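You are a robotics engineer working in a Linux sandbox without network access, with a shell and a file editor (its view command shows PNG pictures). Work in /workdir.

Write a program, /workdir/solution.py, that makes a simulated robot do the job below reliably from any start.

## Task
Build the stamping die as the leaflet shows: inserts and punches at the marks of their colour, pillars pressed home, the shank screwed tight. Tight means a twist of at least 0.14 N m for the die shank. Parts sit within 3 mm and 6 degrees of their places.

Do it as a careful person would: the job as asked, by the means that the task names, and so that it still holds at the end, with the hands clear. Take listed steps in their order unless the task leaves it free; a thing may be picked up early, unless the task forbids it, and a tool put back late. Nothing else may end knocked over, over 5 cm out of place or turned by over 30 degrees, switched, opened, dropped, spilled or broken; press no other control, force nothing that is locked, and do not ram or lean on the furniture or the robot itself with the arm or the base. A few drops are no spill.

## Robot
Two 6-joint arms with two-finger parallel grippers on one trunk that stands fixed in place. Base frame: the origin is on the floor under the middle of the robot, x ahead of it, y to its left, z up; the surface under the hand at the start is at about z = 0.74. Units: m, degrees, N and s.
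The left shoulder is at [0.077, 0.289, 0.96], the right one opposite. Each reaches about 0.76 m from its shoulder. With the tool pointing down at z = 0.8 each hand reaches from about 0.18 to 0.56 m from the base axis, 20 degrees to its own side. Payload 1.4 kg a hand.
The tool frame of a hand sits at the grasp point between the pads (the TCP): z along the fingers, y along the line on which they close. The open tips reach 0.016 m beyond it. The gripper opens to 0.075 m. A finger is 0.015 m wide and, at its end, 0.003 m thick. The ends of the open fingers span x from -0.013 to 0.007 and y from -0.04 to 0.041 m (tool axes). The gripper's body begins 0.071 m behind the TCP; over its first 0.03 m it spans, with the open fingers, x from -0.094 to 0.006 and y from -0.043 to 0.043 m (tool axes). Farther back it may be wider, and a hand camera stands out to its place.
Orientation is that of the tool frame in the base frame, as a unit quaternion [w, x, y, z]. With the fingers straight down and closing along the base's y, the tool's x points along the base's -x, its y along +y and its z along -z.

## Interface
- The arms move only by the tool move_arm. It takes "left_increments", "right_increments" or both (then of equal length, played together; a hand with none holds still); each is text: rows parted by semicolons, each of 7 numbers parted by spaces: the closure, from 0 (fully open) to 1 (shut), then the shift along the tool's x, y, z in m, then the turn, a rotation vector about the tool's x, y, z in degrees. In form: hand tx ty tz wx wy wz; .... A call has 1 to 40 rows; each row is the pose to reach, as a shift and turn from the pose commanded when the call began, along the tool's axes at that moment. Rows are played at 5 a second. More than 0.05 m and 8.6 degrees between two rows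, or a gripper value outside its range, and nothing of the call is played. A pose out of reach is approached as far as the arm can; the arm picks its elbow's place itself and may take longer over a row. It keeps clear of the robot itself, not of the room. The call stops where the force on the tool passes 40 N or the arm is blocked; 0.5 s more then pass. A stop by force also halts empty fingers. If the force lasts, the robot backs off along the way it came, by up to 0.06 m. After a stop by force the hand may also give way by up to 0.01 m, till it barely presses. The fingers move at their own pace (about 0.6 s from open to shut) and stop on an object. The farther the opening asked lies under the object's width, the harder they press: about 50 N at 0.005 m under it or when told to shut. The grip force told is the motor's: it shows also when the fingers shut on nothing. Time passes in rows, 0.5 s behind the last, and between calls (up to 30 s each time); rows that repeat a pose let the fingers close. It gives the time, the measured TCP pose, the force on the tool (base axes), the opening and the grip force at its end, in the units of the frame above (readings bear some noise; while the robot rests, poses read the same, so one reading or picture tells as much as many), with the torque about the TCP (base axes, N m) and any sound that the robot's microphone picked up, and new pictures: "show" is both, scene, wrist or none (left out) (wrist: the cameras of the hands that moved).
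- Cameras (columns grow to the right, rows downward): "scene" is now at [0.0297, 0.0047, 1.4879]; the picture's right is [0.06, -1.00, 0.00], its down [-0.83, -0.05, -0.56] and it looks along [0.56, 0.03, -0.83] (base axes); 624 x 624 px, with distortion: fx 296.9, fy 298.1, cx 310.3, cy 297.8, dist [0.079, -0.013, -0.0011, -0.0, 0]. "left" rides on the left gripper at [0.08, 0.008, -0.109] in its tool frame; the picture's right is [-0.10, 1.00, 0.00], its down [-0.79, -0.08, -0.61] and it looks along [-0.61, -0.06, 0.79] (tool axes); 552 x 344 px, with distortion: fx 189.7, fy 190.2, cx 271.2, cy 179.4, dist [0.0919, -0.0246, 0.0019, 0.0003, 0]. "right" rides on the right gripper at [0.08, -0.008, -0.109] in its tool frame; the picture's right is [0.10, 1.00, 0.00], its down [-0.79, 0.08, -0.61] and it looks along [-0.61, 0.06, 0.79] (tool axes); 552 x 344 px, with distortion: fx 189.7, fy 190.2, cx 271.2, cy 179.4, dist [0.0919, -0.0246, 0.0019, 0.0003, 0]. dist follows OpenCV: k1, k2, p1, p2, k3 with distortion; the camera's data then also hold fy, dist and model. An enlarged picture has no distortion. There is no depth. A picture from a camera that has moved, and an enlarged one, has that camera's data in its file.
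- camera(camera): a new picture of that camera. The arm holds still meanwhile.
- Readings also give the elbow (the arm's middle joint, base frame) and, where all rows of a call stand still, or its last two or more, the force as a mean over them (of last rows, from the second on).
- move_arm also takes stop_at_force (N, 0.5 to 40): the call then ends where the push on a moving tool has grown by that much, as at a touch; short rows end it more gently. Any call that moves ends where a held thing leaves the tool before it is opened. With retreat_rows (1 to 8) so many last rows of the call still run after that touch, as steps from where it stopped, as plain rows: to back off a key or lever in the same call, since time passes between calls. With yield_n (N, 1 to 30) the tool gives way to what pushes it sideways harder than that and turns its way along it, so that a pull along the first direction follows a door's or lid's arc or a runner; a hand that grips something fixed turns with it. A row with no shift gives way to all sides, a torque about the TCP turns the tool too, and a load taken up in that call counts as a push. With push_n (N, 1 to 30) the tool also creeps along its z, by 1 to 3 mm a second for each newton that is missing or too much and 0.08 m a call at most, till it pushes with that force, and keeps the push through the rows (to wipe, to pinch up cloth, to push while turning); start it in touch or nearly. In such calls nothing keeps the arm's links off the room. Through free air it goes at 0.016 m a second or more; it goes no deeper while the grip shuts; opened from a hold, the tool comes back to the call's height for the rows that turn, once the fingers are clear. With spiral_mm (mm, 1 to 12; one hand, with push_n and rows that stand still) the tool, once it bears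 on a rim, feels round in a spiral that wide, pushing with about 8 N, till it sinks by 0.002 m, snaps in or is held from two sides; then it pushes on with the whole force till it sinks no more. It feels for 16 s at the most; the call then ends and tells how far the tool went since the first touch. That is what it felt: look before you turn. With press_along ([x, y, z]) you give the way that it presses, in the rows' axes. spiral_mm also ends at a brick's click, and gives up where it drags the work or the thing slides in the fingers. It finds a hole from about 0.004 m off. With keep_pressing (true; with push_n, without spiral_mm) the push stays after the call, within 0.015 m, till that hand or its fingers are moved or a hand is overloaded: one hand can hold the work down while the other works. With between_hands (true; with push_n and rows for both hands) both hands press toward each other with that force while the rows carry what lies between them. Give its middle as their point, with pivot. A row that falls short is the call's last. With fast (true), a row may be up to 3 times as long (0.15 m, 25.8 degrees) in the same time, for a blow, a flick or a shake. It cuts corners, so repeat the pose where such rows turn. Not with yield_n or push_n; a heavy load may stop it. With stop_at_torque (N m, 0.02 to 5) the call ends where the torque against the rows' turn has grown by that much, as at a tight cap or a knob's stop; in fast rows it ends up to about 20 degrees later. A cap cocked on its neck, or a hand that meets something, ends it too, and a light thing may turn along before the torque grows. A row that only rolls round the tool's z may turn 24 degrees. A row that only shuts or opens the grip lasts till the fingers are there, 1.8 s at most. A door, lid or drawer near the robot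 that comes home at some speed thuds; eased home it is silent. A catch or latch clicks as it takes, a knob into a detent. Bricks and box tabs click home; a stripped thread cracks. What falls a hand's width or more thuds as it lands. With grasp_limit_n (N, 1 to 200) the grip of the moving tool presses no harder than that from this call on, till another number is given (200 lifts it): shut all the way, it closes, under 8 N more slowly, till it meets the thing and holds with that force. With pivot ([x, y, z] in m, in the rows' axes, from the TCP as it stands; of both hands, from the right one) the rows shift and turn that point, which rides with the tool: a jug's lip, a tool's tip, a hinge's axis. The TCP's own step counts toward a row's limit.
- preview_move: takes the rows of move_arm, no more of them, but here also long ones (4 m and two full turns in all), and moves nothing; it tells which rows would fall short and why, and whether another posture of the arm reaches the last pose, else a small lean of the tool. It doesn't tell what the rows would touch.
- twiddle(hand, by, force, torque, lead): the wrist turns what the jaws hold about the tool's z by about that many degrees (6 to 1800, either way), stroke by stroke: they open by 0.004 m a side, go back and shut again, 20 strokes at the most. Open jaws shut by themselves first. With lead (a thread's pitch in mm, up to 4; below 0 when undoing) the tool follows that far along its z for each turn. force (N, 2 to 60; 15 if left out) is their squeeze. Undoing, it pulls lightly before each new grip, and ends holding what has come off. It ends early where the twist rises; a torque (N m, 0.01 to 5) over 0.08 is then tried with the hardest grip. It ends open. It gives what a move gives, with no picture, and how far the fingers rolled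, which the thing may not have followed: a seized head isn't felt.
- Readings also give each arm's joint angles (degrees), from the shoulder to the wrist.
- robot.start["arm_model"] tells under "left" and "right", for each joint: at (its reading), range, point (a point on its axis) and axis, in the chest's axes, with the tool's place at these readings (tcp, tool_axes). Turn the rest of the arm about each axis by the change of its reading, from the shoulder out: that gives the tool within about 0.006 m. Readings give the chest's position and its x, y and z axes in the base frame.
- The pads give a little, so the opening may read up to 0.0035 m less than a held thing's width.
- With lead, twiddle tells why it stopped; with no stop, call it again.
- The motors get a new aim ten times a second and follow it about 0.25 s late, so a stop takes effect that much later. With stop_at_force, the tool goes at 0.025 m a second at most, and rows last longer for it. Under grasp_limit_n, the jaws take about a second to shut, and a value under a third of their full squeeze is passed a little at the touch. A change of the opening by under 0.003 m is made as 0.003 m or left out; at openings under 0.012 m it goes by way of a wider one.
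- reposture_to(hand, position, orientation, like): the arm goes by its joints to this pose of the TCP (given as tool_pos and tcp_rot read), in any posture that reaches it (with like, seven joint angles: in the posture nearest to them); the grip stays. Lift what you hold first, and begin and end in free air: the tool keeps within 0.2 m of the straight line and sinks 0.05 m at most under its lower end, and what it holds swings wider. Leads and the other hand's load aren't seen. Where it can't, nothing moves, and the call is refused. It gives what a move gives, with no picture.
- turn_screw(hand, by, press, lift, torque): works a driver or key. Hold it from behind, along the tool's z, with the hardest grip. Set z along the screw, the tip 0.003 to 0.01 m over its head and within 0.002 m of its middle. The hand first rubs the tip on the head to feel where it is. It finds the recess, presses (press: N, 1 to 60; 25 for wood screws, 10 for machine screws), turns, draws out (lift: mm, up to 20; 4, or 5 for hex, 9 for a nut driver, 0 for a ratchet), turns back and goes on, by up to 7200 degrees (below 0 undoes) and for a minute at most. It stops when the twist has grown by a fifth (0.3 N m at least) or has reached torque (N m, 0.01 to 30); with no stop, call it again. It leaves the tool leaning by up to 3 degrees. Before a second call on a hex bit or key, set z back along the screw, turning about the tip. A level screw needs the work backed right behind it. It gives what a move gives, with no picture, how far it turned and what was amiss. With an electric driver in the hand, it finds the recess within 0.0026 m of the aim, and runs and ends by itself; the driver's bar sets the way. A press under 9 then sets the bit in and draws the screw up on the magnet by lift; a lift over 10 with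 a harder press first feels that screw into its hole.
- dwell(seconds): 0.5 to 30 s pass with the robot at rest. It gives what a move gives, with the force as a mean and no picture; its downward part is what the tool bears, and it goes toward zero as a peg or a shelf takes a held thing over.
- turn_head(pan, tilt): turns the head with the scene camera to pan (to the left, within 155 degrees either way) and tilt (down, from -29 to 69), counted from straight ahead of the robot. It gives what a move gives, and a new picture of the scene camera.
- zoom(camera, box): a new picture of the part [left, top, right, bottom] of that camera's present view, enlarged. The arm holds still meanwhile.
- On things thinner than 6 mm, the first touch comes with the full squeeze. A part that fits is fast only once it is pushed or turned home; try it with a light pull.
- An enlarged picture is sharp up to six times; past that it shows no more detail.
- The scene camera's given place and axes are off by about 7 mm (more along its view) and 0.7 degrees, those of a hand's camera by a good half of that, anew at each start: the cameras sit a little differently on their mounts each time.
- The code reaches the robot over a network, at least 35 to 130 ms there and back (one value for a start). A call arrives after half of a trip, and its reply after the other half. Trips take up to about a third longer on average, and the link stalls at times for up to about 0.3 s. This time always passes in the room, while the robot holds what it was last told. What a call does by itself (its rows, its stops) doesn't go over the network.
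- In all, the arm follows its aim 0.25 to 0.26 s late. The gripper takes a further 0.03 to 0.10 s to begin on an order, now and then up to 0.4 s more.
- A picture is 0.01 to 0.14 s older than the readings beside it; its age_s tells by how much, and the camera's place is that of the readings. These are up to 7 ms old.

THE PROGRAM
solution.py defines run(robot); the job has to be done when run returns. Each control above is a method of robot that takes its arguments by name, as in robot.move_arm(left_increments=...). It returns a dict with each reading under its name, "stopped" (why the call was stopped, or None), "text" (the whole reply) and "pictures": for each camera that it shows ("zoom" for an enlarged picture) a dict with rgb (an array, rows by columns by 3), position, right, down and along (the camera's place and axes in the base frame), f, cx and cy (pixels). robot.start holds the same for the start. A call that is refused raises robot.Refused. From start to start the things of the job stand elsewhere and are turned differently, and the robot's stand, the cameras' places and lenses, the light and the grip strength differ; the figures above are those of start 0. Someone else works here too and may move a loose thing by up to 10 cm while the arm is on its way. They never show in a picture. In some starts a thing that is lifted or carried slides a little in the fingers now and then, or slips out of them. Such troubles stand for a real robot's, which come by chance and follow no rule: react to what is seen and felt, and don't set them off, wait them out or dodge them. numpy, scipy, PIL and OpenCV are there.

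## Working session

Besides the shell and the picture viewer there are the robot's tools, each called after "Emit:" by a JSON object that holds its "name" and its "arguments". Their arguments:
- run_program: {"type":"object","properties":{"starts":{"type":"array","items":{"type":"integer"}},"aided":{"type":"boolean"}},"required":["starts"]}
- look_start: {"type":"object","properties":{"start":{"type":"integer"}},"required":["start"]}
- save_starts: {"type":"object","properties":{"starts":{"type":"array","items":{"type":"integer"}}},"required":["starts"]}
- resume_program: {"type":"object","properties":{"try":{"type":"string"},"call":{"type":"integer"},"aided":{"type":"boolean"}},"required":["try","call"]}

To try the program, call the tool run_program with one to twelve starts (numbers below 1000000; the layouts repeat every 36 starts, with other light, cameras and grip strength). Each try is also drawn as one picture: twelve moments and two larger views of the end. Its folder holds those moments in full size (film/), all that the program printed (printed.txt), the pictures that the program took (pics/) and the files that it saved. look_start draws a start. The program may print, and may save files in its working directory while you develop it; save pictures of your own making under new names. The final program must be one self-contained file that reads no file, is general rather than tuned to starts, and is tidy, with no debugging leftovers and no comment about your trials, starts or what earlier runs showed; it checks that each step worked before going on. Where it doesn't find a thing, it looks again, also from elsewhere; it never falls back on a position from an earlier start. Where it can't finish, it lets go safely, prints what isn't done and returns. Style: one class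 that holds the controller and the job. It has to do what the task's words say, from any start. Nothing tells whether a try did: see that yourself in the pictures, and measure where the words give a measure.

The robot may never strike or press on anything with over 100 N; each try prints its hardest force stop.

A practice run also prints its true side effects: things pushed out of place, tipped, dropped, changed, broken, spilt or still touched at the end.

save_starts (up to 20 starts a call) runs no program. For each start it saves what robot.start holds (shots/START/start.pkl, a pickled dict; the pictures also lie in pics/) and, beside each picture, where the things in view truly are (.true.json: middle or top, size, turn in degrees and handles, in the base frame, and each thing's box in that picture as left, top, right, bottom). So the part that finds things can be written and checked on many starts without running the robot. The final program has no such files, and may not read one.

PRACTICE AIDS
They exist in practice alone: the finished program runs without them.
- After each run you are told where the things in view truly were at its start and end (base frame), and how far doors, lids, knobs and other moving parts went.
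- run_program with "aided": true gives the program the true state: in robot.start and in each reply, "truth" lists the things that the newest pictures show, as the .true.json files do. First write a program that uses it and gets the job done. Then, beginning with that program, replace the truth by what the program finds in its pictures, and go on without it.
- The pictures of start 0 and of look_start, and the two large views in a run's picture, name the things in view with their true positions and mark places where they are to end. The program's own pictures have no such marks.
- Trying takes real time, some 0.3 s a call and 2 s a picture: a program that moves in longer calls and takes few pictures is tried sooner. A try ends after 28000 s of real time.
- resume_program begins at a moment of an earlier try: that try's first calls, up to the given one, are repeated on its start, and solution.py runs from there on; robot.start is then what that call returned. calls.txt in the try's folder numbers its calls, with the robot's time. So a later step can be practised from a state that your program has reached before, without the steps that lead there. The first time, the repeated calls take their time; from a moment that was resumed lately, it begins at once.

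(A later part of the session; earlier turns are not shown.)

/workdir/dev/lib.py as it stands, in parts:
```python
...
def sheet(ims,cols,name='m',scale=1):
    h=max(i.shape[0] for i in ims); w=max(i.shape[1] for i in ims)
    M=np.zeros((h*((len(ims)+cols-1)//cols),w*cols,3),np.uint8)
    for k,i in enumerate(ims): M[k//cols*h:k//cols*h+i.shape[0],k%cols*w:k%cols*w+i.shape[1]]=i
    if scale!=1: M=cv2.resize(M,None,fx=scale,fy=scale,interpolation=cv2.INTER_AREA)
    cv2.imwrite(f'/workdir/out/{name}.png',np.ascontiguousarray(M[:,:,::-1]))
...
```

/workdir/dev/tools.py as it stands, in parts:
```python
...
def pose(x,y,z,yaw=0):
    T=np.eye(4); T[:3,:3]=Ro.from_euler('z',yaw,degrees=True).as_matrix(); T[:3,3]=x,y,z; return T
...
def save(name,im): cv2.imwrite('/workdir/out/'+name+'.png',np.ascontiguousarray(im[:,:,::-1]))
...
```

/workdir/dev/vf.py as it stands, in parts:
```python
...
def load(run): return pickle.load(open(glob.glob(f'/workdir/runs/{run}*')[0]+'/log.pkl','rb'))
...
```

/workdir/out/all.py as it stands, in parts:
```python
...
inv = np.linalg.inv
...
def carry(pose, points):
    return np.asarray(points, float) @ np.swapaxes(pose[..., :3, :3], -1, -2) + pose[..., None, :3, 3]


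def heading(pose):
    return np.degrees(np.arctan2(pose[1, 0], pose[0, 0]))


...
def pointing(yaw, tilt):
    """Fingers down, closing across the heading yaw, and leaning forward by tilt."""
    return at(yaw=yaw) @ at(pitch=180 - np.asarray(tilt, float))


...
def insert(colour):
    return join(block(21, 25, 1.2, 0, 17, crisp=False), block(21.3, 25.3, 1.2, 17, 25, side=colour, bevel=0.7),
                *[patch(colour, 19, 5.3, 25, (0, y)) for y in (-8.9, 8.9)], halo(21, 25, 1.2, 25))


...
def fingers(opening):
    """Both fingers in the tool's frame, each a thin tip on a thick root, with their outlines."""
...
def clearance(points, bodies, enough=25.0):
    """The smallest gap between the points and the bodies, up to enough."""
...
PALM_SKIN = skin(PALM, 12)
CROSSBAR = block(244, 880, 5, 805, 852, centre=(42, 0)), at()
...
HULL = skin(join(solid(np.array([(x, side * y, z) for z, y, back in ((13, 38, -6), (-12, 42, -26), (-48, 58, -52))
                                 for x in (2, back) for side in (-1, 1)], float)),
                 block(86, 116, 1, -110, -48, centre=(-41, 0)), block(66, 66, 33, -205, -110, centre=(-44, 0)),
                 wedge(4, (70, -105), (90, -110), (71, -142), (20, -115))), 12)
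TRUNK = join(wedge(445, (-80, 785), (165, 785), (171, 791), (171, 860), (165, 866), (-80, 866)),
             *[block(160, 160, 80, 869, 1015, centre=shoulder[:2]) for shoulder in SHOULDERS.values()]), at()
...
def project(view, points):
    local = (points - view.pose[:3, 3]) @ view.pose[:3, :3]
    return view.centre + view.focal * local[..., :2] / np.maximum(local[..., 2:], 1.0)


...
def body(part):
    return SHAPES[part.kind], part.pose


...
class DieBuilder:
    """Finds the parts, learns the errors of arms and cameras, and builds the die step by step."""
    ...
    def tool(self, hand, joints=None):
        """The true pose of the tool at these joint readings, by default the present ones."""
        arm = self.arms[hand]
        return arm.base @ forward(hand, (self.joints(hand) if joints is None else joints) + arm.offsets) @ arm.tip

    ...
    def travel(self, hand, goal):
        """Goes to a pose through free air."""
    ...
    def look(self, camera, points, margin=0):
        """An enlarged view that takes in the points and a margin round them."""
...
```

```bash
cd /workdir; cat src/g_job.py src/h_run.py; cat dev/harness.py; cat dev/cfg.py; cat dev/ed.py; cat solution.py
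```

```text
    # ---- fitting parts to the die

    def assembly(self):
        return [self.shoe] + [part for part in self.parts if part.state == "fitted"]

    def place_die(self, pose):
        level = at(*pose[:2, 3], TABLE, yaw=heading(pose))
        for part in self.assembly():
            part.pose = level @ part.seat

    def see_die(self, view, others, leave_out=None):
        """The shoe's pose as the view shows it, from a match of the shoe and all that is on it."""
        bodies = [body(part) for part in self.assembly() if part is not leave_out]
        fit = align(view, bodies, others + view.own, self.shoe.pose @ at(z=40), (2.5, 2.5, 2.5, 0.6, 0.6, 0.5))
        if fit.support < 0.35:
            raise Trouble("the die is not seen where it was")
        seen = fit.move @ self.shoe.pose
        self.place_die(seen)
        return seen

    def look_at_die(self, hand, part_body):
        return self.look(hand, np.vstack([corners_of([part_body]), carry(self.shoe.pose, outline(170, 80, 0, 24))]), 4)

    def sight_seat(self, hand, seat, jarred):
        """Holds the part over its seat, a plate beside it, and looks at both; gives the tool's pose at the seat."""
        arm = self.arms[hand]
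        shape, how = SHAPES[arm.held.kind], HANDLING[arm.held.kind]
        sides = np.array([-72, 72] if arm.held.kind in PLATES else [0])
        poses = at(z=how.rise) @ self.shoe.pose @ seat @ at(y=sides) @ inv(arm.grip)
        self.travel(hand, poses[strain(self.joints_for(hand, poses)).argmin()])
        view = self.look_at_die(hand, (shape, self.tool(hand) @ arm.grip))
        self.see_grip(hand, view, jarred)
        return self.see_die(view, [(shape, self.tool(hand, view.source) @ arm.grip)]) @ seat @ inv(arm.grip)

    def enter(self, hand, goal, height):
        """Takes the held part past a rim that it meets at that height above its goal.

        While the part lands on the rim, it hops to places round about. Gives the goal that led in, or None.
        """
        depth, point = min(height, 11), self.arms[hand].grip[:3, 3]
        ahead = unit(goal[:3, 0] * [1, 1, 0])
        for count, (along, across) in enumerate(HOPS):
            aim = at(*(along * ahead + across * np.cross(UP, ahead))) @ goal
            inner = aim @ self.raised(hand, height - depth)
            if count:
                above = inner @ self.raised(hand, self.miss(hand, inner, point)[2] + 3)
                self.glide(hand, above, 5, free=False)
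                self.settle(hand, above, 0.9, point)
            self.glide(hand, inner, 4, free=False)
            if self.miss(hand, inner, point)[2] < depth - 4:
                return aim
        return None

    def raised(self, hand, height):
        """The move of the tool that raises the held part along its own axis."""
        grip = self.arms[hand].grip
        return grip @ at(z=height) @ inv(grip)

    def lower(self, hand, goal):
        """Takes the held part down past all rims to its seat; tells if it got there."""
        arm = self.arms[hand]
        how, point = HANDLING[arm.held.kind], arm.grip[:3, 3]
        if norm(self.miss(hand, goal)[:2]) > 20:
            self.glide(hand, goal @ self.raised(hand, how.rise))
        for gap in (8, 3):
            above = goal @ self.raised(hand, how.rims[0] - how.seat + gap)
            self.glide(hand, above, 9)
        self.settle(hand, above, 0.9, point)
        for rim in how.rims:
            if rim != how.rims[0]:
                self.glide(hand, goal @ self.raised(hand, rim - how.seat + 2), 7, free=False)
            goal = self.enter(hand, goal, rim - how.seat)
            if goal is None:
                return False
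        self.glide(hand, goal, 7, free=False)
        return True

    def press(self, hand, goal):
        """Pushes the held part onto its seat, a pillar harder and harder until it snaps in; tells if it is there."""
        arm = self.arms[hand]
        for more in (0, 5, 10, 15):
            self.lean(hand, -(HANDLING[arm.held.kind].push + more) * UP)
            if arm.held.kind != "pillar":
                return self.miss(hand, goal, arm.grip[:3, 3])[2] < HANDLING[arm.held.kind].proud + 1.5
            if "snap" in self.heard:
                return True
        return False

    def mount(self, hand, seat):
        """Carries the held part to its seat and lets it go there."""
        part = self.arms[hand].held
        how, part.seat = HANDLING[part.kind], seat
        for tries in range(4 if part.name in RACKED else 2):
            goal = self.sight_seat(hand, seat, tries > 0)
            if self.lower(hand, goal) and self.press(hand, goal):
                break
            self.glide(hand, goal @ self.raised(hand, how.rise), force=how.weight * UP, free=False)
        else:
            raise Trouble(f"the {part.kind} does not go in")
        part.state = "fitted"
        self.release(hand, min(how.rise, 45))
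        part.pose = self.shoe.pose @ seat

    def inspect(self, hand, part, proud):
        """Makes sure that a fitted part is at its seat, or at most so far above it; else notes where it is."""
        self.set_opening(hand, OPEN)
        view = self.look_at_die(hand, body(part))
        shoe = self.see_die(view, [body(part)], part)
        others = [(SHAPES[other.kind], shoe @ other.seat) for other in self.assembly() if other is not part] + view.own
        seat, fits = shoe @ part.seat, []
        for rise, spread in [(0, (0.5, 0.5, 3, 0.4, 0.4, 0.4))] + [(rise, (1.5, 1.5, 4, 2, 4, 1)) for rise in (8, 18)]:
            pose = seat @ at(z=rise)
            fit = align(view, [(SHAPES[part.kind], pose)], others, pose, spread)
            fits.append((fit.support - (rise > 0) * 0.12, fit.move @ pose))
            if fit.support > 0.6:
                break
        support, pose = max(fits, key=lambda fit: fit[0])
        gap = (corners_of([(SHAPES[part.kind], pose)]) - corners_of([(SHAPES[part.kind], seat)]))[:, 2].max()
        if support < 0.33:
            part.lose(part.pose)
            raise Trouble(f"the {part.kind} is not seen at its seat")
        if gap > proud:
            part.state, part.pose = "stuck", self.shoe.pose @ inv(shoe) @ pose
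            raise Trouble(f"the {part.kind} stands {gap:.0f} mm above its seat")

    def seat_for(self, kind):
        """Where the next part of a kind belongs, in the shoe's frame."""
        fitted = sum(part.kind == kind for part in self.assembly())
        if kind == "guide":
            return at(0, SLOTS[fitted], HANDLING[kind].seat)
        return at(POSTS[fitted] if ORDER.count(kind) == 2 else self.stations.get(kind.split()[0], 0), 0, HANDLING[kind].seat)

    def next_part(self, name):
        """The nearest part of that name that is not fitted yet."""
        spares = [part for part in self.parts if part.name == name and part.state != "fitted"]
        if all(part.pose is None for part in spares):
            self.seek(spares)
        spares = [part for part in spares if part.pose is not None]
        if not spares:
            raise Trouble(f"no {name} is to be found")
        return min(spares, key=lambda part: norm(part.pose[:3, 3] - self.shoe.pose[:3, 3]))

    def best_turn(self, hand, seat):
        """The seat, turned so that the hand can take the part there as it holds it."""
        arm = self.arms[hand]
        how = HANDLING[arm.held.kind]
        seats = seat @ at(yaw=how.turns)
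        stops = at(z=np.linspace(0, how.rise, 3)) @ (self.shoe.pose @ seats @ inv(arm.grip))[:, None]
        _, best = self.handiest(hand, stops, arm.span, self.obstacles(), 0.1, 1.5 * how.push)
        if best is None:
            raise Trouble(f"there is no way to take the {arm.held.name} to its seat")
        return seats[best]

    def fit_part(self, count):
        """Fits the part that has this many before it in the leaflet's order."""
        for part in self.parts:
            if part.pose is None and part.last is not None:
                self.hunt(part)
        if len(self.assembly()) > count + 1:
            return
        part, seat = self.next_part(ORDER[count]), self.seat_for(ORDER[count])
        while part.kind in FALLS:
            hand = self.turn_over(part)
        if any(arm.held for arm in self.arms.values()):
            self.mount(hand, self.best_turn(hand, seat))
        else:
            plan = self.take(part, target=self.shoe.pose @ seat)
            hand = plan.hand
            self.mount(hand, seat @ plan.turn)
        self.inspect(hand, part, HANDLING[part.kind].proud)

    def hunt(self, part):
        """Looks for a lost part round the place where it was last; it may have dropped into the rack or its seat."""
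        last, part.last = part.last, None
        hand, place = self.nearest_hand(last), last[:2, 3]
        self.use(hand)
        for bearing in (-60, 60):
            if part.pose is None and self.visit(hand, np.r_[place, TABLE + 20], (bearing, 0, 280)):
                self.locate(self.look(hand, outline(260, 260, 0, TABLE, place)), [part], place - 130, place + 130)
        if part.pose is not None:
            return
        if part.home is not None and norm(place - part.home[:2, 3]) < 40:
            part.kind, part.pose, part.state = part.name, part.home, "racked"
        elif part.seat is not None and norm(place - (self.shoe.pose @ part.seat)[:2, 3]) < 20:
            part.kind, part.pose, part.state = part.name, self.shoe.pose @ part.seat, "fitted"
            self.inspect(hand, part, HANDLING[part.kind].proud)

    # ---- screwing the shank

    def stroke(self, hand, shank):
        """Joints, 2 degrees apart, for the longest clockwise turn that the hand can make round the shank."""
        yaws = np.arange(0, -720, -2)
        joints = self.joints_for(hand, shank.pose @ at(z=2, yaw=yaws) @ grips("shank", 0)[0])
        limits = np.flatnonzero(slack(joints) < 6)
        longest = np.diff(limits).argmax()
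        path = joints[limits[longest] + 1:limits[longest + 1]]
        if len(path) < 30:
            raise Trouble("the shank is out of reach")
        return path

    def twist(self, hand):
        return self.reading[hand + "_torque"][2]

    def turn_shank(self, hand, shank, path, loads):
        """Grips the shank, turns it through one stroke or until it is tight, and lets go; adds to the loads felt."""
        self.follow(hand, path[1:7:2])
        idle = [self.twist(hand)]
        self.clasp(hand, shank)
        place = 5
        while place < len(path) - 1 and not tight(loads):
            easy = max(loads[-3:]) < 0.08
            step = min(9 if easy else 1, len(path) - 1 - place)
            place += step
            self.follow(hand, path[place:place - step:-3][::-1], -3 * UP, False)
            loads.append(self.twist(hand) - np.median(idle[-5:]))
            if easy and loads[-1] < 0.08:
                idle.append(self.twist(hand))
        self.lean(hand, np.zeros(3))
        self.set_opening(hand, 44)

    def tighten(self):
        """Screws the shank down stroke by stroke until the twist has risen."""
        self.fit_part(len(ORDER) - 1)
        shank = next(part for part in self.parts if part.kind == "shank")
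        hand = self.nearest_hand(shank.pose)
        self.use(hand)
        path = self.stroke(hand, shank)
        self.travel(hand, at(z=40) @ self.tool(hand, path[len(path) // 6]))
        self.inspect(hand, shank, HANDLING["shank"].proud)
        path, loads = self.stroke(hand, shank), [0.0]
        self.arms[hand].opening = 44
        self.glide(hand, self.tool(hand, path[len(path) // 6]))
        self.follow(hand, path[len(path) // 6::-3])
        for _ in range(1 + 900 // len(path)):
            self.turn_shank(hand, shank, path, loads)
            if tight(loads):
                break
            self.follow(hand, path[::-3])
        else:
            raise Trouble("the shank does not come tight")
        self.withdraw(hand)
        self.inspect(hand, shank, 3.5)

    # ---- the whole job

    def review(self):
        """Finds the die and all loose parts anew in the scene camera's view."""
        self.use(None)
        view = self.panorama()
        fit = align(view, [body(part) for part in self.assembly()], view.own, self.shoe.pose, SCENE_SPREAD)
        if fit.support > 0.5:
            self.place_die(grounded(fit.move @ self.shoe.pose, view))
        elif len(self.assembly()) == 1:
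            fit = self.spot(view, self.shoe, 130, SCENE_SPREAD)
            if fit:
                self.place_die(grounded(fit.pose, view))
        self.take_stock(view)

    def free_hands(self):
        """Puts back what the hands hold and takes them out of the way."""
        for hand, arm in self.arms.items():
            if arm.lost:
                self.regain(hand)
            part = arm.held
            if part and part is not self.shoe and not self.holds(hand):
                part.lose(self.tool(hand) @ arm.grip)
                arm.held = None
            elif part is self.shoe or part and (part.state == "fitted" or "snap" in self.heard):
                part.state = "loose" if part is self.shoe else "fitted"
                self.release(hand, 25)
            elif part:
                self.put_away(hand)
            if arm.opening == 0:
                self.lean(hand, np.zeros(3))
                self.set_opening(hand, self.width(hand) + 2 * SLACK)
            if self.tool(hand)[2, 3] < TABLE + 200:
                self.withdraw(hand)
        self.use(None)

    def attempt(self, step, *arguments):
        """Does a step; after trouble it clears the hands, looks again and starts the step anew."""
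        for self.failures in range(8):
            try:
                if self.failures:
                    self.free_hands()
                    if self.mat is not None:
                        self.review()
                step(*arguments)
                return True
            except (Trouble, self.robot.Refused) as trouble:
                print(f"Trouble: {trouble}.")
        return False

    def build(self):
        steps = [("finding the parts", self.survey), ("placing the shoe", self.bring_shoe),
                 *[(kind, self.fit_part, count) for count, kind in enumerate(ORDER)], ("tightening the shank", self.tighten)]
        while steps and self.attempt(*steps[0][1:]):
            steps.pop(0)
        self.attempt(self.free_hands)
        print("Not done: " + ", ".join(step[0] for step in steps) if steps else "The die is built.")


def run(robot):
    DieBuilder(robot).build()
"""dev wrapper: logs replies and fits, pickles the state at checkpoints, resumes from one."""
import sys,os,pickle,time,traceback,importlib
sys.path.insert(0,'/workdir/dev')
import lib
from lib import *
class Spy:
    def __init__(s,robot,n=0): s._r=robot; s.start=robot.start; s.Refused=robot.Refused; s.n=n; s.log=[]
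    def __getattr__(s,name):
        f=getattr(s._r,name)
        def call(**k):
            s.n+=1; r=f(**k)
            d={a:b for a,b in r.items() if a not in('pictures','truth')}; d.update(n=s.n,call=name,args=k,aims={h:a.aim.copy() for h,a in G.b.arms.items()})
            s.log.append(d)
            if r.get('truth'):
                for t in (r['truth']['things'] if isinstance(r['truth'],dict) else r['truth']): G.truth.setdefault(t['name'],[]); G.truth[t['name']]=[u for u in G.truth[t['name']] if u['n']==s.n]+[dict(t,n=s.n)]
            X=[l for l in r['text'].split('\n') if not l.startswith(('left_','right_','time','chest','head','left joints','right joints'))]
            if X and name not in('zoom','turn_head'): tr('TEXT',name,' | '.join(X)[:400])
            return r
        return call
class G: fits=[]; views=[]; b=None; truth={}
_align=lib.align
def align(view,bodies,others,pivot,spread):
    r=_align(view,bodies,others,pivot,spread)
    if not hasattr(view,'no'):
        view.no=len(G.views); G.views.append(dict(jpg=cv2.imencode('.jpg',view.rgb[:,:,::-1],[1,97])[1],focal=view.focal,centre=view.centre,camera=view.camera,source=view.source,call=G.b.robot.n))
    G.fits.append(dict(view=view.no,pose=view.pose.copy(),bodies=bodies,others=others,pivot=pivot,spread=spread,move=r.move,support=r.support,by=sys._getframe(1).f_code.co_name))
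    return r
lib.align=align
def say(*a):
    print(f'[{G.b.robot.n} t{G.b.reading["time_s"]:.0f} f{len(G.fits)}]',*[np.round(x,2) if isinstance(x,(float,np.floating)) else x for x in a],flush=True)
lib.say=say; lib.G=G
def checkpoint(b=None):
    b=G.b; pickle.dump({k:v for k,v in vars(b).items() if k!='robot'},open(f'state_{b.robot.n}.pkl','wb'))
lib.checkpoint=checkpoint
def truth(*names):
    sh=G.truth['die shoe'][-1]; S=at(*np.array(sh['centre'][:2])*1000,740,yaw=sh['yaw'])
    for k,T in G.truth.items():
        for t in T:
            if any(n in k for n in names): say('TRUE',k,'n',t['n'],carry(inv(S),[np.array(t['centre'])*1000])[0].round(1),'size',np.array(t['size'])*1000,'z',np.array(t['foot_top_z'])*1000-740,'yaw',t['yaw']-sh['yaw'],'tilt',t['tilt'],{a:b for a,b in t.items() if a not in('name','centre','size','yaw','tilt','foot_top_z','box','n')})
lib.truth=truth
TR=None
def tr(*a):
    TR.write(f'[{G.b.robot.n} t{G.b.reading["time_s"]:.0f} f{len(G.fits)}] '+' '.join(str(np.round(x,2) if isinstance(x,(float,np.floating)) else x) for x in a)+'\n'); TR.flush()
def traced(name,fmt):
    if not hasattr(DieBuilder,name): return
    f=getattr(DieBuilder,name)
    def g(self,*a,**k):
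        n=len(G.fits)
        try: r=f(self,*a,**k)
        except Trouble as e:
            if not hasattr(e,'told'): e.told=1; tr('!!',name,e)
            raise
        try:
            o=fmt(self,r,G.fits[n:],*a,**k)
            if o is not None: tr(name,*o)
        except Exception as e: tr(name,'fmt',repr(e))
        return r
    setattr(DieBuilder,name,g)
def fs(F): return [f"{vector_of(inv(f['pivot'])@f['move']@f['pivot']).round(1)} s{f['support']:.2f}" for f in F]
exec(open('/workdir/dev/trace.py').read())
def run(robot):
    global TR
    TR=open('trace.txt','w')
    cfg={}; exec(open('/workdir/dev/cfg.py').read(),vars(lib),cfg); t0=time.time()
    state=cfg.get('STATE')
    spy=Spy(robot,int(state.split('_')[-1][:-4]) if state else 0)
    if state:
        b=DieBuilder.__new__(DieBuilder); vars(b).update(pickle.load(open('/workdir/runs/'+state,'rb'))); b.robot=spy
    if state:
        for p in b.parts:
            if not hasattr(p,'name'): p.name=p.kind; p.last=None; p.home=p.pose if p.state=='racked' else None
        for a in b.arms.values():
            if not hasattr(a,'span'): a.span=a.held and HANDLING[a.held.kind].width
    else: b=DieBuilder(spy)
    G.b=b
    try: cfg['main'](b)
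    except BaseException: traceback.print_exc(file=sys.stdout)
    finally:
        checkpoint(); pickle.dump(dict(log=spy.log,fits=G.fits,views=G.views),open('log.pkl','wb')); say('real',round(time.time()-t0),'cpu',round(time.process_time()))
STATE='040_start6/state_692.pkl'
def main(b):
    import pickle
    G.diag=False
    part=next(p for p in b.parts if p.name=='red punch')
    way, rest = FALLS[part.kind], SHAPES[part.kind].rest
    plan = b.take(part, stances=RIGHTING)
    hand, arm = plan.hand, b.arms[plan.hand]
    arm.grip = arm.grip @ inv(plan.turn) @ rest
    part.kind=way.after
    pivot = arm.grip @ at(*way.hold)
    angle = np.degrees(np.arctan2(*(pivot[:3, 2] * [1, 0, -1])[::2]))
    swings = at(*pivot[:3, 3]) @ at(pitch=-angle * eased(14)) @ at(*-pivot[:3, 3])
    V=[]; ims=[]
    def pic(t):
        v=b.look('scene',[b.tool(hand)[:3,3]-30*UP],60); ims.append(label(cv2.resize(v.rgb,(347,347)),t))
        w=b.look(hand,corners_of([(SHAPES[part.kind],b.tool(hand)@arm.grip)]),15); ims.append(label(w.rgb.copy(),t)); V.append((w,b.tool(hand),arm.grip.copy()))
        t=G.truth['pilot punch'][-1]; say(t['n'],t['tilt'],t['centre'],t['foot_top_z'],b.tool(hand)[:3,3],b.reading[hand+'_gripper_force'])
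    b.touch_down(hand,b.landing(hand),4.0)
    b.play(hand, [arm.aim] * 3, grasp_limit_n=6)
    pic('down')
    b.lean(hand,-8*UP)
    T=b.tool(hand)
    b.follow(hand, b.joints_for(hand, T @ swings[:7]), -8 * UP, False); pic('half')
    b.follow(hand, b.joints_for(hand, T @ swings[7:]), -8 * UP, False); pic('whole')
    b.play(hand, [arm.aim] * 3, grasp_limit_n=200)
    arm.grip = inv(swings[-1]) @ arm.grip
    b.lift(hand); pic('up')
    pickle.dump(V,open('V.pkl','wb'))
    sheet(ims,4,scale=.8)
def sub(f,a,b):
    f='/workdir/src/'+[n for n in __import__('os').listdir('/workdir/src') if n.startswith(f+'_')][0]
    s=open(f).read(); assert s.count(a)==1,(f,s.count(a),a); open(f,'w').write(s.replace(a,b))
def cut(f,a,z,b):
    f='/workdir/src/'+[n for n in __import__('os').listdir('/workdir/src') if n.startswith(f+'_')][0]
    s=open(f).read(); i=s.index(a); j=s.index(z,i) if z else len(s); open(f,'w').write(s[:i]+b+s[j:])
import sys
sys.path.insert(0, '/workdir/dev')
import harness
def run(robot):
    harness.run(robot)
```

```bash
cd /workdir; cat dev/trace.py; cat dev/tg dev/sm; python3 - <<'E'
import sys,pickle
sys.path.insert(0,'dev')
from lib import *
L=pickle.load(open('runs/040_start6/log.pkl','rb'))['log']
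for d in L:
    if 535<=d['n']<=546:
        h='left' if 'left_increments' in d['args'] else 'right'
        if d['call']!='move_arm': print(d['n'],d['call']); continue
        print(d['n'],h,len(d['args'][h+'_increments'].split(';')),np.round(d['time_s'],1),np.array(d[h+'_tool_pos'])*1000,d[h+'_joint angles'],d[h+'_contact_force'],d['text'].split('\n')[0][:100])
        print('     prev aim',d['aims'][h].round(1))
E
```

```text
def _g(b,r,F,h,goal,pace=8,force=None,free=True): return (' ',b.miss(h,goal).round(1),'' if free else 'C',round(b.tool(h)[2,3]-740,1))
traced('glide',_g)
traced('lean',lambda b,r,F,h,f:(f,b.tool(h)[:3,3].round(1),b.reading[h+'_contact_force']))
traced('take',lambda b,r,F,p,**k:r and (p.kind,r.hand,'cost',r.cost,'tilt',round(np.degrees(np.arccos(-r.grip[2,2]))),'open',r.opening))
traced('find_closely',lambda b,r,F,h,p:(p.kind,p.pose[:3,3].round(1),[round(f['support'],2) for f in F]))
traced('landing',lambda b,r,F,h,*a,**k:(b.arms[h].held.kind,(r@b.arms[h].grip)[:3,3].round(),b.joints_for(h,r).round()))
traced('hunt',lambda b,r,F,p:(p.kind,p.state,None if p.pose is None else p.pose[:3,3].round()))
traced('turn_over',lambda b,r,F,p:(p.kind,r))
traced('check_ground',lambda *a:None)
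traced('grasp',lambda b,r,F,p,pl:(p.kind,'w',b.width(pl.hand)))
traced('see_grip',lambda b,r,F,*a,**k:fs(F))
traced('travel',lambda b,r,F,h,g:(' ',b.miss(h,g).round(1),''))
traced('see_die',lambda b,r,F,*a,**k:fs(F))
traced('enter',lambda b,r,F,h,g,ht:(b.arms[h].held.kind,h,None if r is None else (inv(g)@r)[:3,3].round(1)))
traced('inspect',lambda b,r,F,h,p,pr:(p.kind,*fs(F[1:])))
traced('shoe_way',lambda b,r,F:(b.shoe.pose[:2,3].round(),r.target[:2,3].round(),r.cost,[p.kind for p in r.blocking]))
traced('twist_for',lambda b,r,F,p:(p.kind,r) if r!=0 else None)
traced('drag',lambda b,r,F,p:(p.kind,None if p.pose is None else p.pose[:2,3].round()))
traced('put_away',lambda b,r,F,h:(h,))
for _n in('play','mount','set_aside'): traced(_n,lambda *a,**k:None)
def _press(b,r,F,h,g):
    arm=b.arms[h]; p=arm.held; o=[p.kind,r,repr(b.heard),-arm.force[2],b.miss(h,g,arm.grip[:3,3]).round(1)]
    if G.diag:
        sh=SHAPES[p.kind]; v=b.look_at_die(h,(sh,b.tool(h)@arm.grip)); T=b.tool(h,v.source)
        f=_align(v,[body(q) for q in b.assembly()],[(sh,T@arm.grip)]+v.own,b.shoe.pose@at(z=40),(2.5,2.5,2.5,.6,.6,.5))
        seat=f.move@b.shoe.pose@p.seat; ah=unit(T[:3,0]*[1,1,0]); e=(T@arm.grip-seat)[:3,3]
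        o+=['DIAG',h,np.array([e@ah,e@np.cross(UP,ah),e[2]]).round(1),'rot',vector_of(inv(seat)@T@arm.grip)[3:].round(1),round(f.support,2)]
    return o
G.diag=True
traced('press',_press)
traced('read_marks',lambda b,r,F,v:(r,b.stations))
traced('overlook',lambda b,r,F:([p.kind for p in b.parts if p.pose is None],[p.kind for p in b.parts if p.state=='racked']))
traced('review',lambda b,r,F:([p.kind for p in b.parts if p.pose is None],[(p.kind,p.pose[:2,3].round()) for p in b.parts if p.pose is not None and p.kind in FALLS],*fs(F[:1]),len(F)))
traced('seek',lambda b,r,F,ps:([p.kind for p in ps if p.pose is None],len(F)))
traced('turn_shank',lambda b,r,F,h,s,p,l:(len(p),np.round(l[-14:],2)))
traced('free_hands',lambda b,r,F:())
traced('regain',lambda b,r,F,h:(h,b.arms[h].lost))
_att=DieBuilder.attempt
def _attempt(b,step,*a):
    r=_att(b,step,*a); tr('== STEP',step.__name__,*a,r,'fail',b.failures); checkpoint(); return r
DieBuilder.attempt=_attempt
#!/bin/bash
# tg RUN [pattern-to-drop]: condensed trace
grep -v -E "glide|travel|lean|TEXT|see_die|free_hands| take | enter .*\[-?0\. +-?0\. +-?0\.\]$2" /workdir/runs/$1*/trace.txt | sed -E 's/np.float64\(([0-9.]+)\)/\1/g; s/array//g; s/ +/ /g' | cut -c1-${3:-150}
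#!/bin/bash
# short summary of a run's oddities
for d in /workdir/runs/$1*; do echo "== $(basename $d) $(tail -2 $d/printed.txt | tr '\n' ' ' | cut -c1-150)"; sed 's/np.float64//g; s/  */ /g' $d/trace.txt | grep -E "!!|enter .*(None|[1-9]\.[0-9]?)|inspect .*\] s.*\] s|TEXT|overlook \['|review \['|seek \['|fmt|press [a-z ]* False|twist_for|drag|put_away" | grep -v "heard: snap$" | cut -c1-${2:-170} | head -${3:-30}; grep -A12 Traceback $d/printed.txt; done
535 right 24 1112.7 [ 367.9 -390.6  921.9] [-15.1, 23.5, 0.0, 89.8, 69.0, 90.5, -7.8] [-2.3, -0.1, 0.1] time_s: 1112.7
     prev aim [-73.2  14.2  83.1  83.    2.2 -23.7]
536 right 24 1118.1 [257.1 -33.6 822.1] [52.9, 34.8, 0.0, 97.0, 52.8, 91.8, 11.6] [4.6, -3.5, 1.7] time_s: 1118.1
     prev aim [-15.1  23.9  89.7  69.1   0.5  -7.8]
537 right 4 1119.5 [257.4 -34.8 818.9] [54.8, 35.1, 0.0, 97.3, 52.3, 96.4, 13.3] [9.8, -8.3, 2.9] time_s: 1119.5
     prev aim [54.7 35.4 97.1 52.7 -1.  10.9]
538 zoom
539 zoom
540 right 8 1122.5 [259.  -37.1 816.4] [55.6, 34.9, 0.0, 98.3, 51.4, 99.7, 16.5] [7.0, -10.4, 17.6] time_s: 1122.5
     prev aim [58.9 36.1 97.5 51.7 -1.1 12.1]
541 right 15 1126.1 [260.3 -37.5 813.4] [56.1, 34.8, 0.0, 99.2, 50.1, 101.3, 17.0] [3.1, -11.4, 27.0] time_s: 1126.1
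     prev aim [ 59.5  39.1 100.4  46.   -1.3  13.5]
542 right 14 1129.5 [261.  -38.2 812.9] [56.3, 35.0, 0.0, 99.3, 50.0, 102.1, 17.0] [3.9, -13.8, 27.4] time_s: 1129.5
     prev aim [ 59.6  41.5 101.8  42.2  -1.3  13.3]
543 right 15 1133.1 [261.8 -39.3 812.2] [56.5, 35.0, 0.0, 99.4, 49.8, 102.8, 17.0] [4.5, -11.6, 26.7] time_s: 1133.1
     prev aim [ 59.6  41.5 101.8  42.2  -1.3  13.3]
544 right 15 1136.7 [262.4 -40.  812. ] [56.6, 35.1, 0.0, 99.4, 49.9, 103.3, 16.8] [3.6, -13.9, 26.1] time_s: 1136.7
     prev aim [ 59.6  41.5 101.8  42.2  -1.3  13.3]
545 right 1 1137.8 [273.8 -54.5 816.4] [54.9, 34.8, 0.0, 99.5, 51.1, 106.3, 17.3] [6.0, -18.2, 28.0] time_s: 1137.8
     prev aim [ 59.6  41.5 101.8  42.2  -1.3  13.3]
546 right 3 1139.0 [278.2 -58.2 819.7] [54.5, 34.4, 0.0, 99.4, 51.5, 107.4, 17.7] [1.2, -0.3, 2.1] time_s: 1139.0
     prev aim [ 59.6  41.5 101.8  42.2  -1.3  13.3]
```

```bash
cd /workdir; ls runs/040_start6/pics | awk -F_ '$1>=530 && $1<=550'; grep -n -E "^\[5(2[89]|3[0-9]|4[0-8]) " runs/040_start6/trace.txt | sed -E 's/np.float64//g; s/ +/ /g' | cut -c1-200; python3 - <<'E'
import sys,pickle
sys.path.insert(0,'dev')
from lib import *
import glob
S=pickle.load(open('runs/040_start6/state_692.pkl','rb'))
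for p in S['parts']:
    if p.state!='fitted': print(p.name,p.kind,p.state,None if p.pose is None else (p.pose[:3,3].round(),round(heading(p.pose))))
E
```

```text
533_zoom.json
533_zoom.png
536_zoom.json
536_zoom.png
537_zoom.json
537_zoom.png
550_zoom.json
550_zoom.png
177:[528 t1091 f81] lean [0. 0. 0.] [298.6 47. 795. ] [0.3, 1.3, 1.9]
178:[530 t1094 f81] glide [-0.4 -0.9 1.1] 101.2
179:[532 t1095 f82] see_die [ 0.2 -0.4 0.5 0.1 0. 0.1] s0.88
180:[532 t1095 f83] inspect stripper [ 0.2 0.1 0.7 -0. -0. -0. ] s0.77
181:[532 t1095 f83] == STEP fit_part 8 True fail 0
182:[534 t1107 f83] travel [-2.5 0.1 2.1] 
183:[537 t1120 f83] travel [ 36.8 -22.7 5. ] 
184:[538 t1120 f92] find_closely lying spring [212.1 -11.7 739.8] [(0.72), (0.37), (0.36), (0.36), (0.36), (0.72), (0.72), (0.72), (0.72)]
185:[540 t1122 f92] glide [ 44.4 -23.9 32.6] 73.6
186:[541 t1126 f92] glide [ 47.1 -23. 49.6] 70.6
187:[542 t1130 f92] glide [ 47.8 -23.7 49.1] 70.1
188:[543 t1133 f92] glide [ 48.6 -24.9 48.3] 69.4
189:[544 t1137 f92] glide [ 49.2 -25.6 48.1] 69.1
190:[545 t1138 f92] !! grasp the fingers missed the spring
191:[546 t1139 f92] lean [0. 0. 0.] [277.7 -54.7 816.9] [1.2, -0.3, 2.1]
192:[548 t1141 f92] glide [0.5 1.2 0.2] C 96.1
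leaflet leaflet fixed (array([658., 241., 740.]), -10)
rack rack fixed (array([ 493., -134.,  740.]), -90)
shoe shoe loose (array([291.,  55., 740.]), 123)
top plate top plate loose (array([539., 396., 740.]), 72)
red punch red punch on its face loose (array([ 404., -292.,  740.]), 13)
yellow punch yellow punch racked (array([493., -92., 745.]), -90)
blue punch blue punch racked (array([ 494., -218.,  745.]), -90)
grey punch grey punch racked (array([ 493., -134.,  745.]), -90)
shank lying shank loose (array([ 243., -151.,  740.]), -140)
```

```bash
cd /workdir; python3 - <<'E'
import sys,pickle
sys.path.insert(0,'dev')
from lib import *
from PIL import Image
ims=[np.array(Image.open(f'runs/040_start6/pics/{n}_zoom.png').convert('RGB')) for n in (536,537)]
Image.fromarray(np.hstack(ims)).save('out/m.png')
import glob
print(sorted(glob.glob('runs/040_start6/state_5*')))
S=pickle.load(open('runs/040_start6/state_532.pkl','rb'))
b=DieBuilder.__new__(DieBuilder); vars(b).update(S)
for p in S['parts']:
    if p.state!='fitted' or p.name=='pillar': print(p.name,p.kind,p.state,None if p.pose is None else (p.pose[:3,3].round(),round(heading(p.pose))))
J=np.array([54.8, 35.1, 97.3, 52.3, 6.4, 13.3])
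for J in (J,np.array([58.9,36.1,97.5,51.7,-1.1,12.1]),np.array([56.5, 35.0, 99.4, 49.8, 12.8, 17.0])):
    T=b.tool('right',J)
    print(T[:3,3].round(),[(p.name,round(clearance(carry(T,PALM_SKIN),[body(p)],60),1)) for p in b.parts if p.pose is not None and clearance(carry(T,PALM_SKIN),[body(p)],60)<59], clearance(carry(T,HULL),[TRUNK],80),clearance(carry(T,PALM_SKIN),[CROSSBAR],80))
E
```

```text
['runs/040_start6/state_507.pkl', 'runs/040_start6/state_532.pkl']
leaflet leaflet fixed (array([658., 241., 740.]), -10)
rack rack fixed (array([ 493., -134.,  740.]), -90)
shoe shoe loose (array([300.,  46., 740.]), 124)
top plate top plate loose (array([539., 396., 740.]), 72)
holder holder loose (array([346., 482., 740.]), 79)
spring lying spring loose (array([216., -12., 740.]), 46)
spring spring loose (array([ 303., -272.,  740.]), 2)
bush bush loose (array([ 465., -305.,  740.]), 0)
bush bush loose (array([ 377., -424.,  740.]), -12)
pillar pillar fitted (array([263., 101., 748.]), -41)
pillar pillar fitted (array([337.,  -9., 748.]), -71)
red punch red punch on its face loose (array([ 404., -292.,  740.]), 13)
yellow punch yellow punch racked (array([493., -92., 745.]), -90)
blue punch blue punch racked (array([ 494., -218.,  745.]), -90)
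grey punch grey punch racked (array([ 493., -134.,  745.]), -90)
shank lying shank loose (array([ 243., -151.,  740.]), -140)
[257. -31. 816.] [('pillar', np.float64(31.8)), ('pillar', np.float64(19.5))] 44.149739509993054 59.0159400122094
[219.  -9. 810.] [('pillar', np.float64(5.9)), ('pillar', np.float64(31.9))] 7.251545004448587 27.40170497406561
[261. -36. 810.] [('pillar', np.float64(30.8)), ('pillar', np.float64(18.1))] 42.00047065143718 45.77739427262975
```

View /workdir/out/m.png

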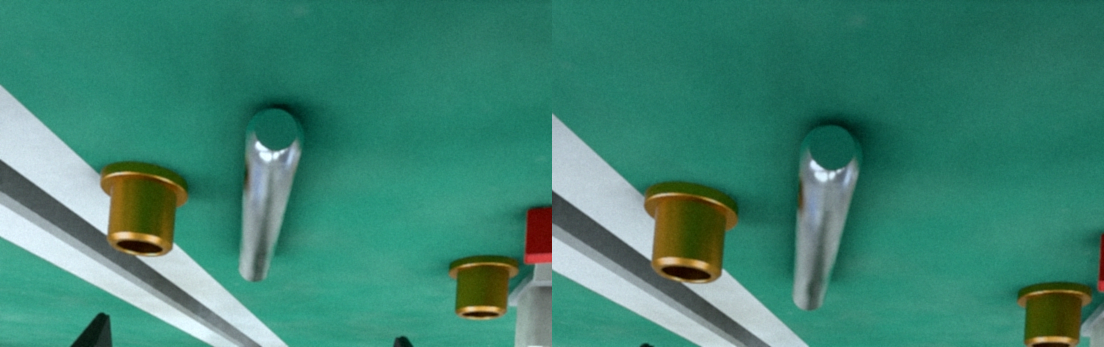

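```bash
cd /workdir; cat dev/lib.py | head -70
```

```text
"""dev: load the src pieces into one namespace + drawing helpers"""
import glob,json,pickle,time,sys
exec(compile(''.join(open(f).read() for f in sorted(glob.glob('/workdir/src/[a-z]_*.py'))),'/workdir/out/all.py','exec'))
open('/workdir/out/all.py','w').write(''.join(open(f).read() for f in sorted(glob.glob('/workdir/src/[a-z]_*.py'))))
np.set_printoptions(precision=2,suppress=True,linewidth=190)
def loadview(path,pose=None):
    p=json.load(open(path+'.json')); rgb=cv2.imread(path+'.png')[:,:,::-1].copy()
    T=np.eye(4); u,s,v=np.linalg.svd(np.array([p['right'],p['down'],p['along']]).T); T[:3,:3]=u@v; T[:3,3]=np.array(p['position'])*1000
    return make_view(rgb,T if pose is None else pose,p['f'],(p['cx'],p['cy']),raw=p,own=[])
def draw(view,bodies,others=(),im=None,col=(255,0,255),k=2):
    if im is None: im=cv2.resize(view.rgb,None,fx=k,fy=k,interpolation=cv2.INTER_CUBIC)
    try: e=visible_edges(view,bodies,list(others))
    except ValueError: return im
    for u,v in (project(view,e[:,:3])+.5)*k-.5: cv2.circle(im,(int(round(u*4)),int(round(v*4))),4,col,-1,cv2.LINE_AA,2)
    return im
def crop(im,view,bodies,k=2,m=25):
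    P=np.vstack([project(view,carry(p,s.corners)) for sh,p in bodies for s in sh.solids])*k
    a=np.maximum(P.min(0)-m,0).astype(int); b=(P.max(0)+m).astype(int); return im[a[1]:b[1],a[0]:b[0]]
def sheet(ims,cols,name='m',scale=1):
    h=max(i.shape[0] for i in ims); w=max(i.shape[1] for i in ims)
    M=np.zeros((h*((len(ims)+cols-1)//cols),w*cols,3),np.uint8)
    for k,i in enumerate(ims): M[k//cols*h:k//cols*h+i.shape[0],k%cols*w:k%cols*w+i.shape[1]]=i
    if scale!=1: M=cv2.resize(M,None,fx=scale,fy=scale,interpolation=cv2.INTER_AREA)
    cv2.imwrite(f'/workdir/out/{name}.png',np.ascontiguousarray(M[:,:,::-1]))
def label(im,t):
    im=np.ascontiguousarray(im); cv2.putText(im,t,(4,18),0,.55,(255,255,0),1,cv2.LINE_AA); return im
def rectify(view,P,w,h,res=10,step=5):
    xs=(np.arange(int(w*res))+.5)/res-w/2; ys=h/2-(np.arange(int(h*res))+.5)/res
    X,Y=np.meshgrid(xs,ys); uv=project(view,carry(P,np.stack([X,Y,X*0],-1).reshape(-1,3))).reshape(*X.shape,2).astype(np.float32)
    im=cv2.remap(view.rgb,uv,None,cv2.INTER_CUBIC)
    for x in range(-int(w/2//step)*step,int(w/2)+1,step):
        for y in range(-int(h/2//step)*step,int(h/2)+1,step):
            cv2.drawMarker(im,(int((x+w/2)*res),int((h/2-y)*res)),(255,0,255) if x*y==0 else (255,255,0),0,5)
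    return im
```

```bash
cd /workdir; cp -r src out/src_ctx9a; cat > dev/cfg.py <<'E'
STATE='040_start6/state_692.pkl'
def main(b):
    import pickle
    G.diag=False
    hand='left'; b.use(hand); arm=b.arms[hand]; arm.opening=OPEN
    ims=[]; V=[]
    for yaw,tilt,p in ((-70,50,(330,230,1010)),(-60,-20,(300,170,1000)),(20,0,(330,300,1000)),(-80,75,(330,200,1060))):
        try: b.travel(hand,at(*p)@pointing(yaw,tilt))
        except Trouble as e: say(e); continue
        T=b.tool(hand)
        v=b.look('scene',carry(T,[(-40,0,-60)]),110)
        im=cv2.resize(v.rgb,None,fx=1,fy=1,interpolation=cv2.INTER_CUBIC); raw=im.copy()
        for s in fingers(75).solids+PALM.solids:
            px=project(v,carry(T,s.corners)).astype(np.float32); cv2.polylines(im,[cv2.convexHull(px).round().astype(np.int32)],True,(255,0,255),1)
        ims+= [im]; V.append((v,T))
    pickle.dump(V,open('V.pkl','wb'))
    sheet(ims,2)
E
```

```text
(no output)
```

Emit:
{"name": "resume_program", "arguments": {"try": "040_start6", "call": 692}}

```text
start 6: the program ran to its end; ended at 1424 s after 8 calls; force stops 0; side effects: none; picture: runs/042_start6/film.png
truly, at the start (base frame, m): die shoe middle [0.323, 0.212, 0.752], turned 124.0 degrees; strip guide middle [0.663, 0.499, 0.754], turned -124.0 degrees; die spring middle [0.225, 0.073, 0.756], turned 98.0 degrees; bronze bush middle [0.344, -0.06, 0.751], turned 9.0 degrees; strip guide middle [0.525, 0.143, 0.754], turned -78.0 degrees; die spring middle [0.3, -0.275, 0.756], turned -36.0 degrees; bronze bush middle [0.453, -0.352, 0.751], turned 92.0 degrees; pilot insert middle [0.304, -0.172, 0.752], turned 87.0 degrees; pilot punch middle [0.49, -0.182, 0.778], turned -90.0 degrees; slot insert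 middle [0.469, 0.117, 0.752], turned 146.0 degrees; slot punch middle [0.49, -0.099, 0.779], turned -90.0 degrees; form insert middle [0.366, -0.11, 0.752], turned -13.0 degrees; form punch middle [0.49, -0.224, 0.778], turned -90.0 degrees; parting insert middle [0.399, -0.013, 0.752], turned -139.0 degrees; parting punch middle [0.49, -0.14, 0.778], turned -90.0 degrees; stripper plate middle [0.249, 0.487, 0.745], turned -86.0 degrees
truly, at the end (base frame, m): die shoe middle [0.292, 0.05, 0.752], turned 123.0 degrees; strip guide middle [0.273, 0.038, 0.762], turned 123.0 degrees; die spring middle [0.327, -0.005, 0.802], turned -82.0 degrees; bronze bush middle [0.327, -0.006, 0.829], turned -43.0 degrees; bronze bush middle [0.256, 0.105, 0.829], turned 81.0 degrees; pilot insert middle [0.313, 0.017, 0.76], turned 123.0 degrees; pilot punch middle [0.429, -0.29, 0.746], turned -168.0 degrees; slot punch middle [0.49, -0.099, 0.779], turned -90.0 degrees; form punch middle [0.491, -0.223, 0.779], turned -90.0 degrees; parting punch middle [0.49, -0.14, 0.778], turned -90.0 degrees; stripper plate middle [0.292, 0.05, 0.781], turned 123.0 degrees; punch plate middle [0.291, 0.049, 0.827], turned 123.0 degrees; top plate middle [0.54, 0.388, 0.747], turned -109.0 degrees; guide pillar middle [0.256, 0.106, 0.806], turned 152.0 degrees; guide pillar middle [0.327, -0.005, 0.806], turned -71.0 degrees; die shank middle [0.229, -0.164, 0.754], turned 44.0 degrees
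[694 t1409 f0] a pose is out of reach
[700 t1424 f0] real 8 cpu 1
```

View /workdir/out/m.png

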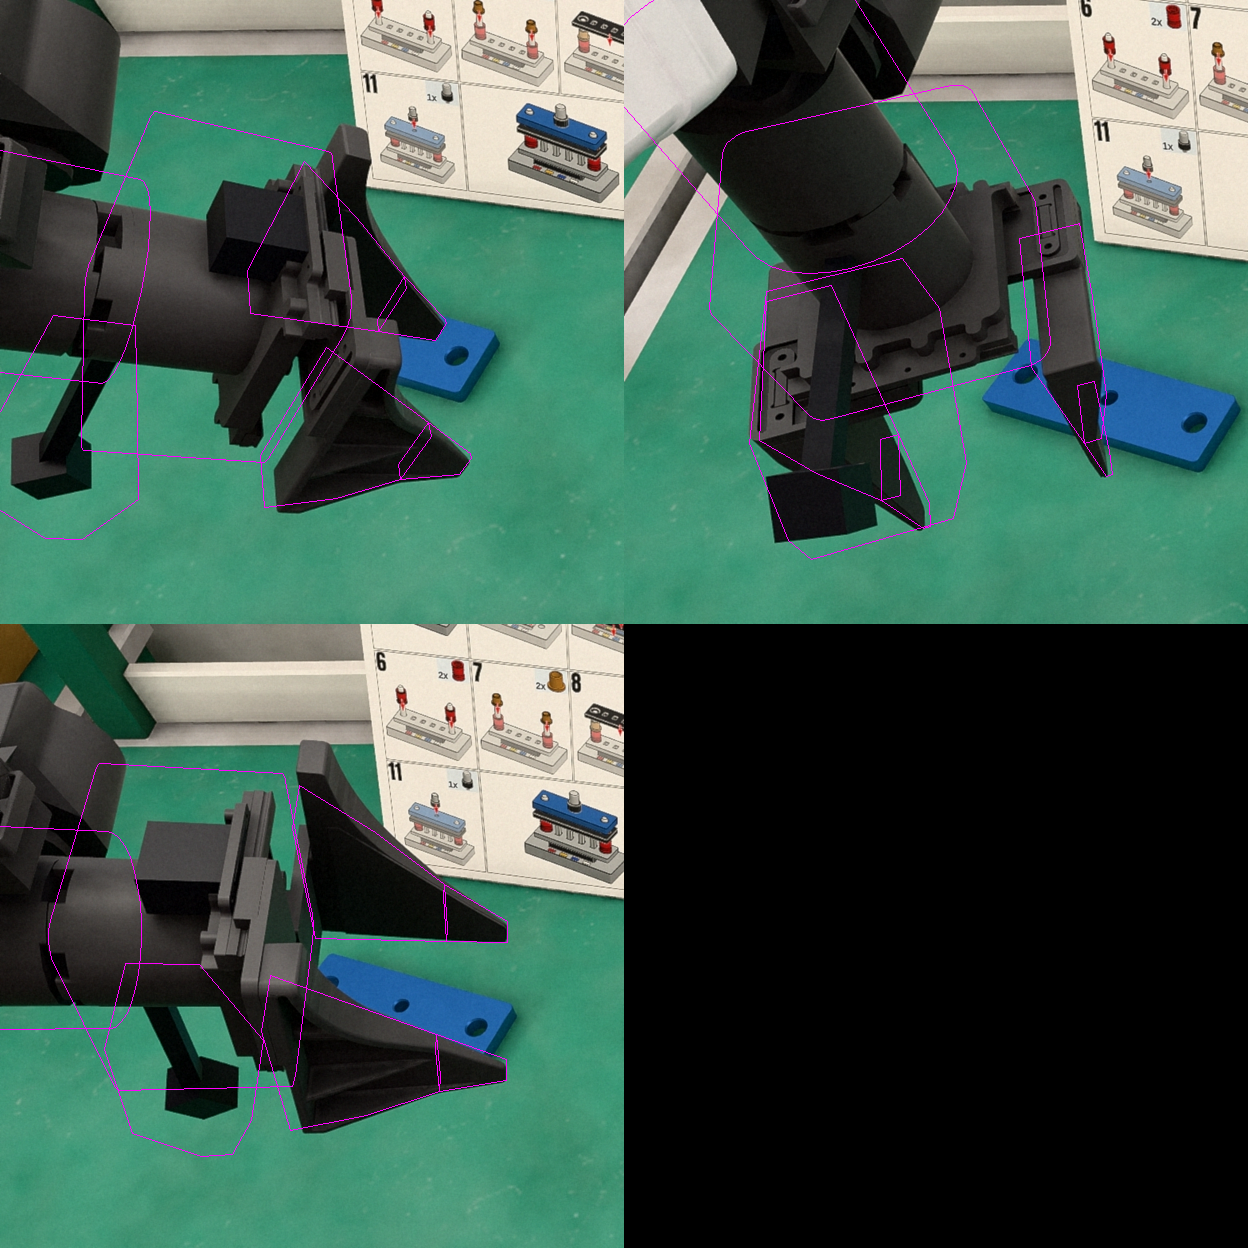

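```bash
cd /workdir; python3 - <<'E'
import sys,pickle
sys.path.insert(0,'dev')
from lib import *
V=pickle.load(open('runs/042_start6/V.pkl','rb'))
def back(v,T,px,y):
    C=inv(T)@v.pose; d=C[:3,:3]@np.r_[(np.array(px)-v.centre)/v.focal,1]; o=C[:3,3]; return (o+d*(y-o[1])/d[1]).round(1)
v,T=V[2]; print((inv(T)@v.pose)[:3,3])
s=np.sign((inv(T)@v.pose)[1,3])
for px in ((300,742),(327,742),(332,780),(298,780),(380,830),(350,800),(507,925),(507,942)): print(px,back(v,T,(px[0],px[1]-624),-s*37.5),back(v,T,(px[0],px[1]-624),-s*55))
for px in ((268,945),(305,945),(305,985),(268,990),(305,1132),(330,1130),(507,1065),(507,1080)): print(px,back(v,T,(px[0],px[1]-624),s*37.5),back(v,T,(px[0],px[1]-624),s*55))
v,T=V[0]; print((inv(T)@v.pose)[:3,3]); s=np.sign((inv(T)@v.pose)[1,3])
for px in ((345,127),(367,133),(367,160),(338,160)): print(px,back(v,T,px,-s*37.5),back(v,T,px,-s*55))
for px in ((372,320),(398,325),(400,368),(368,365),(278,512)): print(px,back(v,T,px,s*37.5),back(v,T,px,s*55))
E
```

```text
[-449.75 -324.18   17.4 ]
(300, 742) [-113.5   37.5  -59.3] [-97.2  55.  -63. ]
(327, 742) [-114.4   37.5  -49.9] [-98.2  55.  -53.2]
(332, 780) [-94.5  37.5 -50.3] [-77.4  55.  -53.6]
(298, 780) [-93.5  37.5 -62.5] [-76.2  55.  -66.3]
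(380, 830) [-67.4  37.5 -35.1] [-48.9  55.  -37.6]
(350, 800) [-84.   37.5 -44.8] [-66.3  55.  -47.9]
(507, 925) [-6.8 37.5 15. ] [14.6 55.  14.9]
(507, 942) [ 6.1 37.5 15. ] [28.1 55.  14.9]
(268, 945) [-84.2 -37.5 -66. ] [-106.5  -55.   -60.9]
(305, 945) [-84.5 -37.5 -54. ] [-106.8  -55.   -49.6]
(305, 985) [-60.  -37.5 -56.9] [-83.8 -55.  -52.4]
(268, 990) [-56.7 -37.5 -69.9] [-80.7 -55.  -64.6]
(305, 1132) [ 51.5 -37.5 -70.4] [ 20.9 -55.  -65.1]
(330, 1130) [ 50.4 -37.5 -60.1] [ 19.8 -55.  -55.4]
(507, 1065) [ -1.9 -37.5  15.5] [-29.2 -55.   15.6]
(507, 1080) [ 10.5 -37.5  15.5] [-17.6 -55.   15.6]
[-434.68 -351.56 -225.82]
(345, 127) [-110.3   37.5  -69.9] [-95.7  55.  -62.8]
(367, 133) [-110.    37.5  -61.3] [-95.4  55.  -53.9]
(367, 160) [-96.3  37.5 -56.1] [-81.   55.  -48.5]
(338, 160) [-92.7  37.5 -66.2] [-77.4  55.  -59. ]
(372, 320) [-84.8 -37.5 -58. ] [-104.3  -55.   -67.3]
(398, 325) [-84.2 -37.5 -48. ] [-103.7  -55.   -57.9]
(400, 368) [-59.1 -37.5 -37.2] [-80.1 -55.  -47.8]
(368, 365) [-58.5 -37.5 -49.5] [-79.5 -55.  -59.3]
(278, 512) [ 47.4 -37.5 -47.8] [ 20.5 -55.  -57.7]
```

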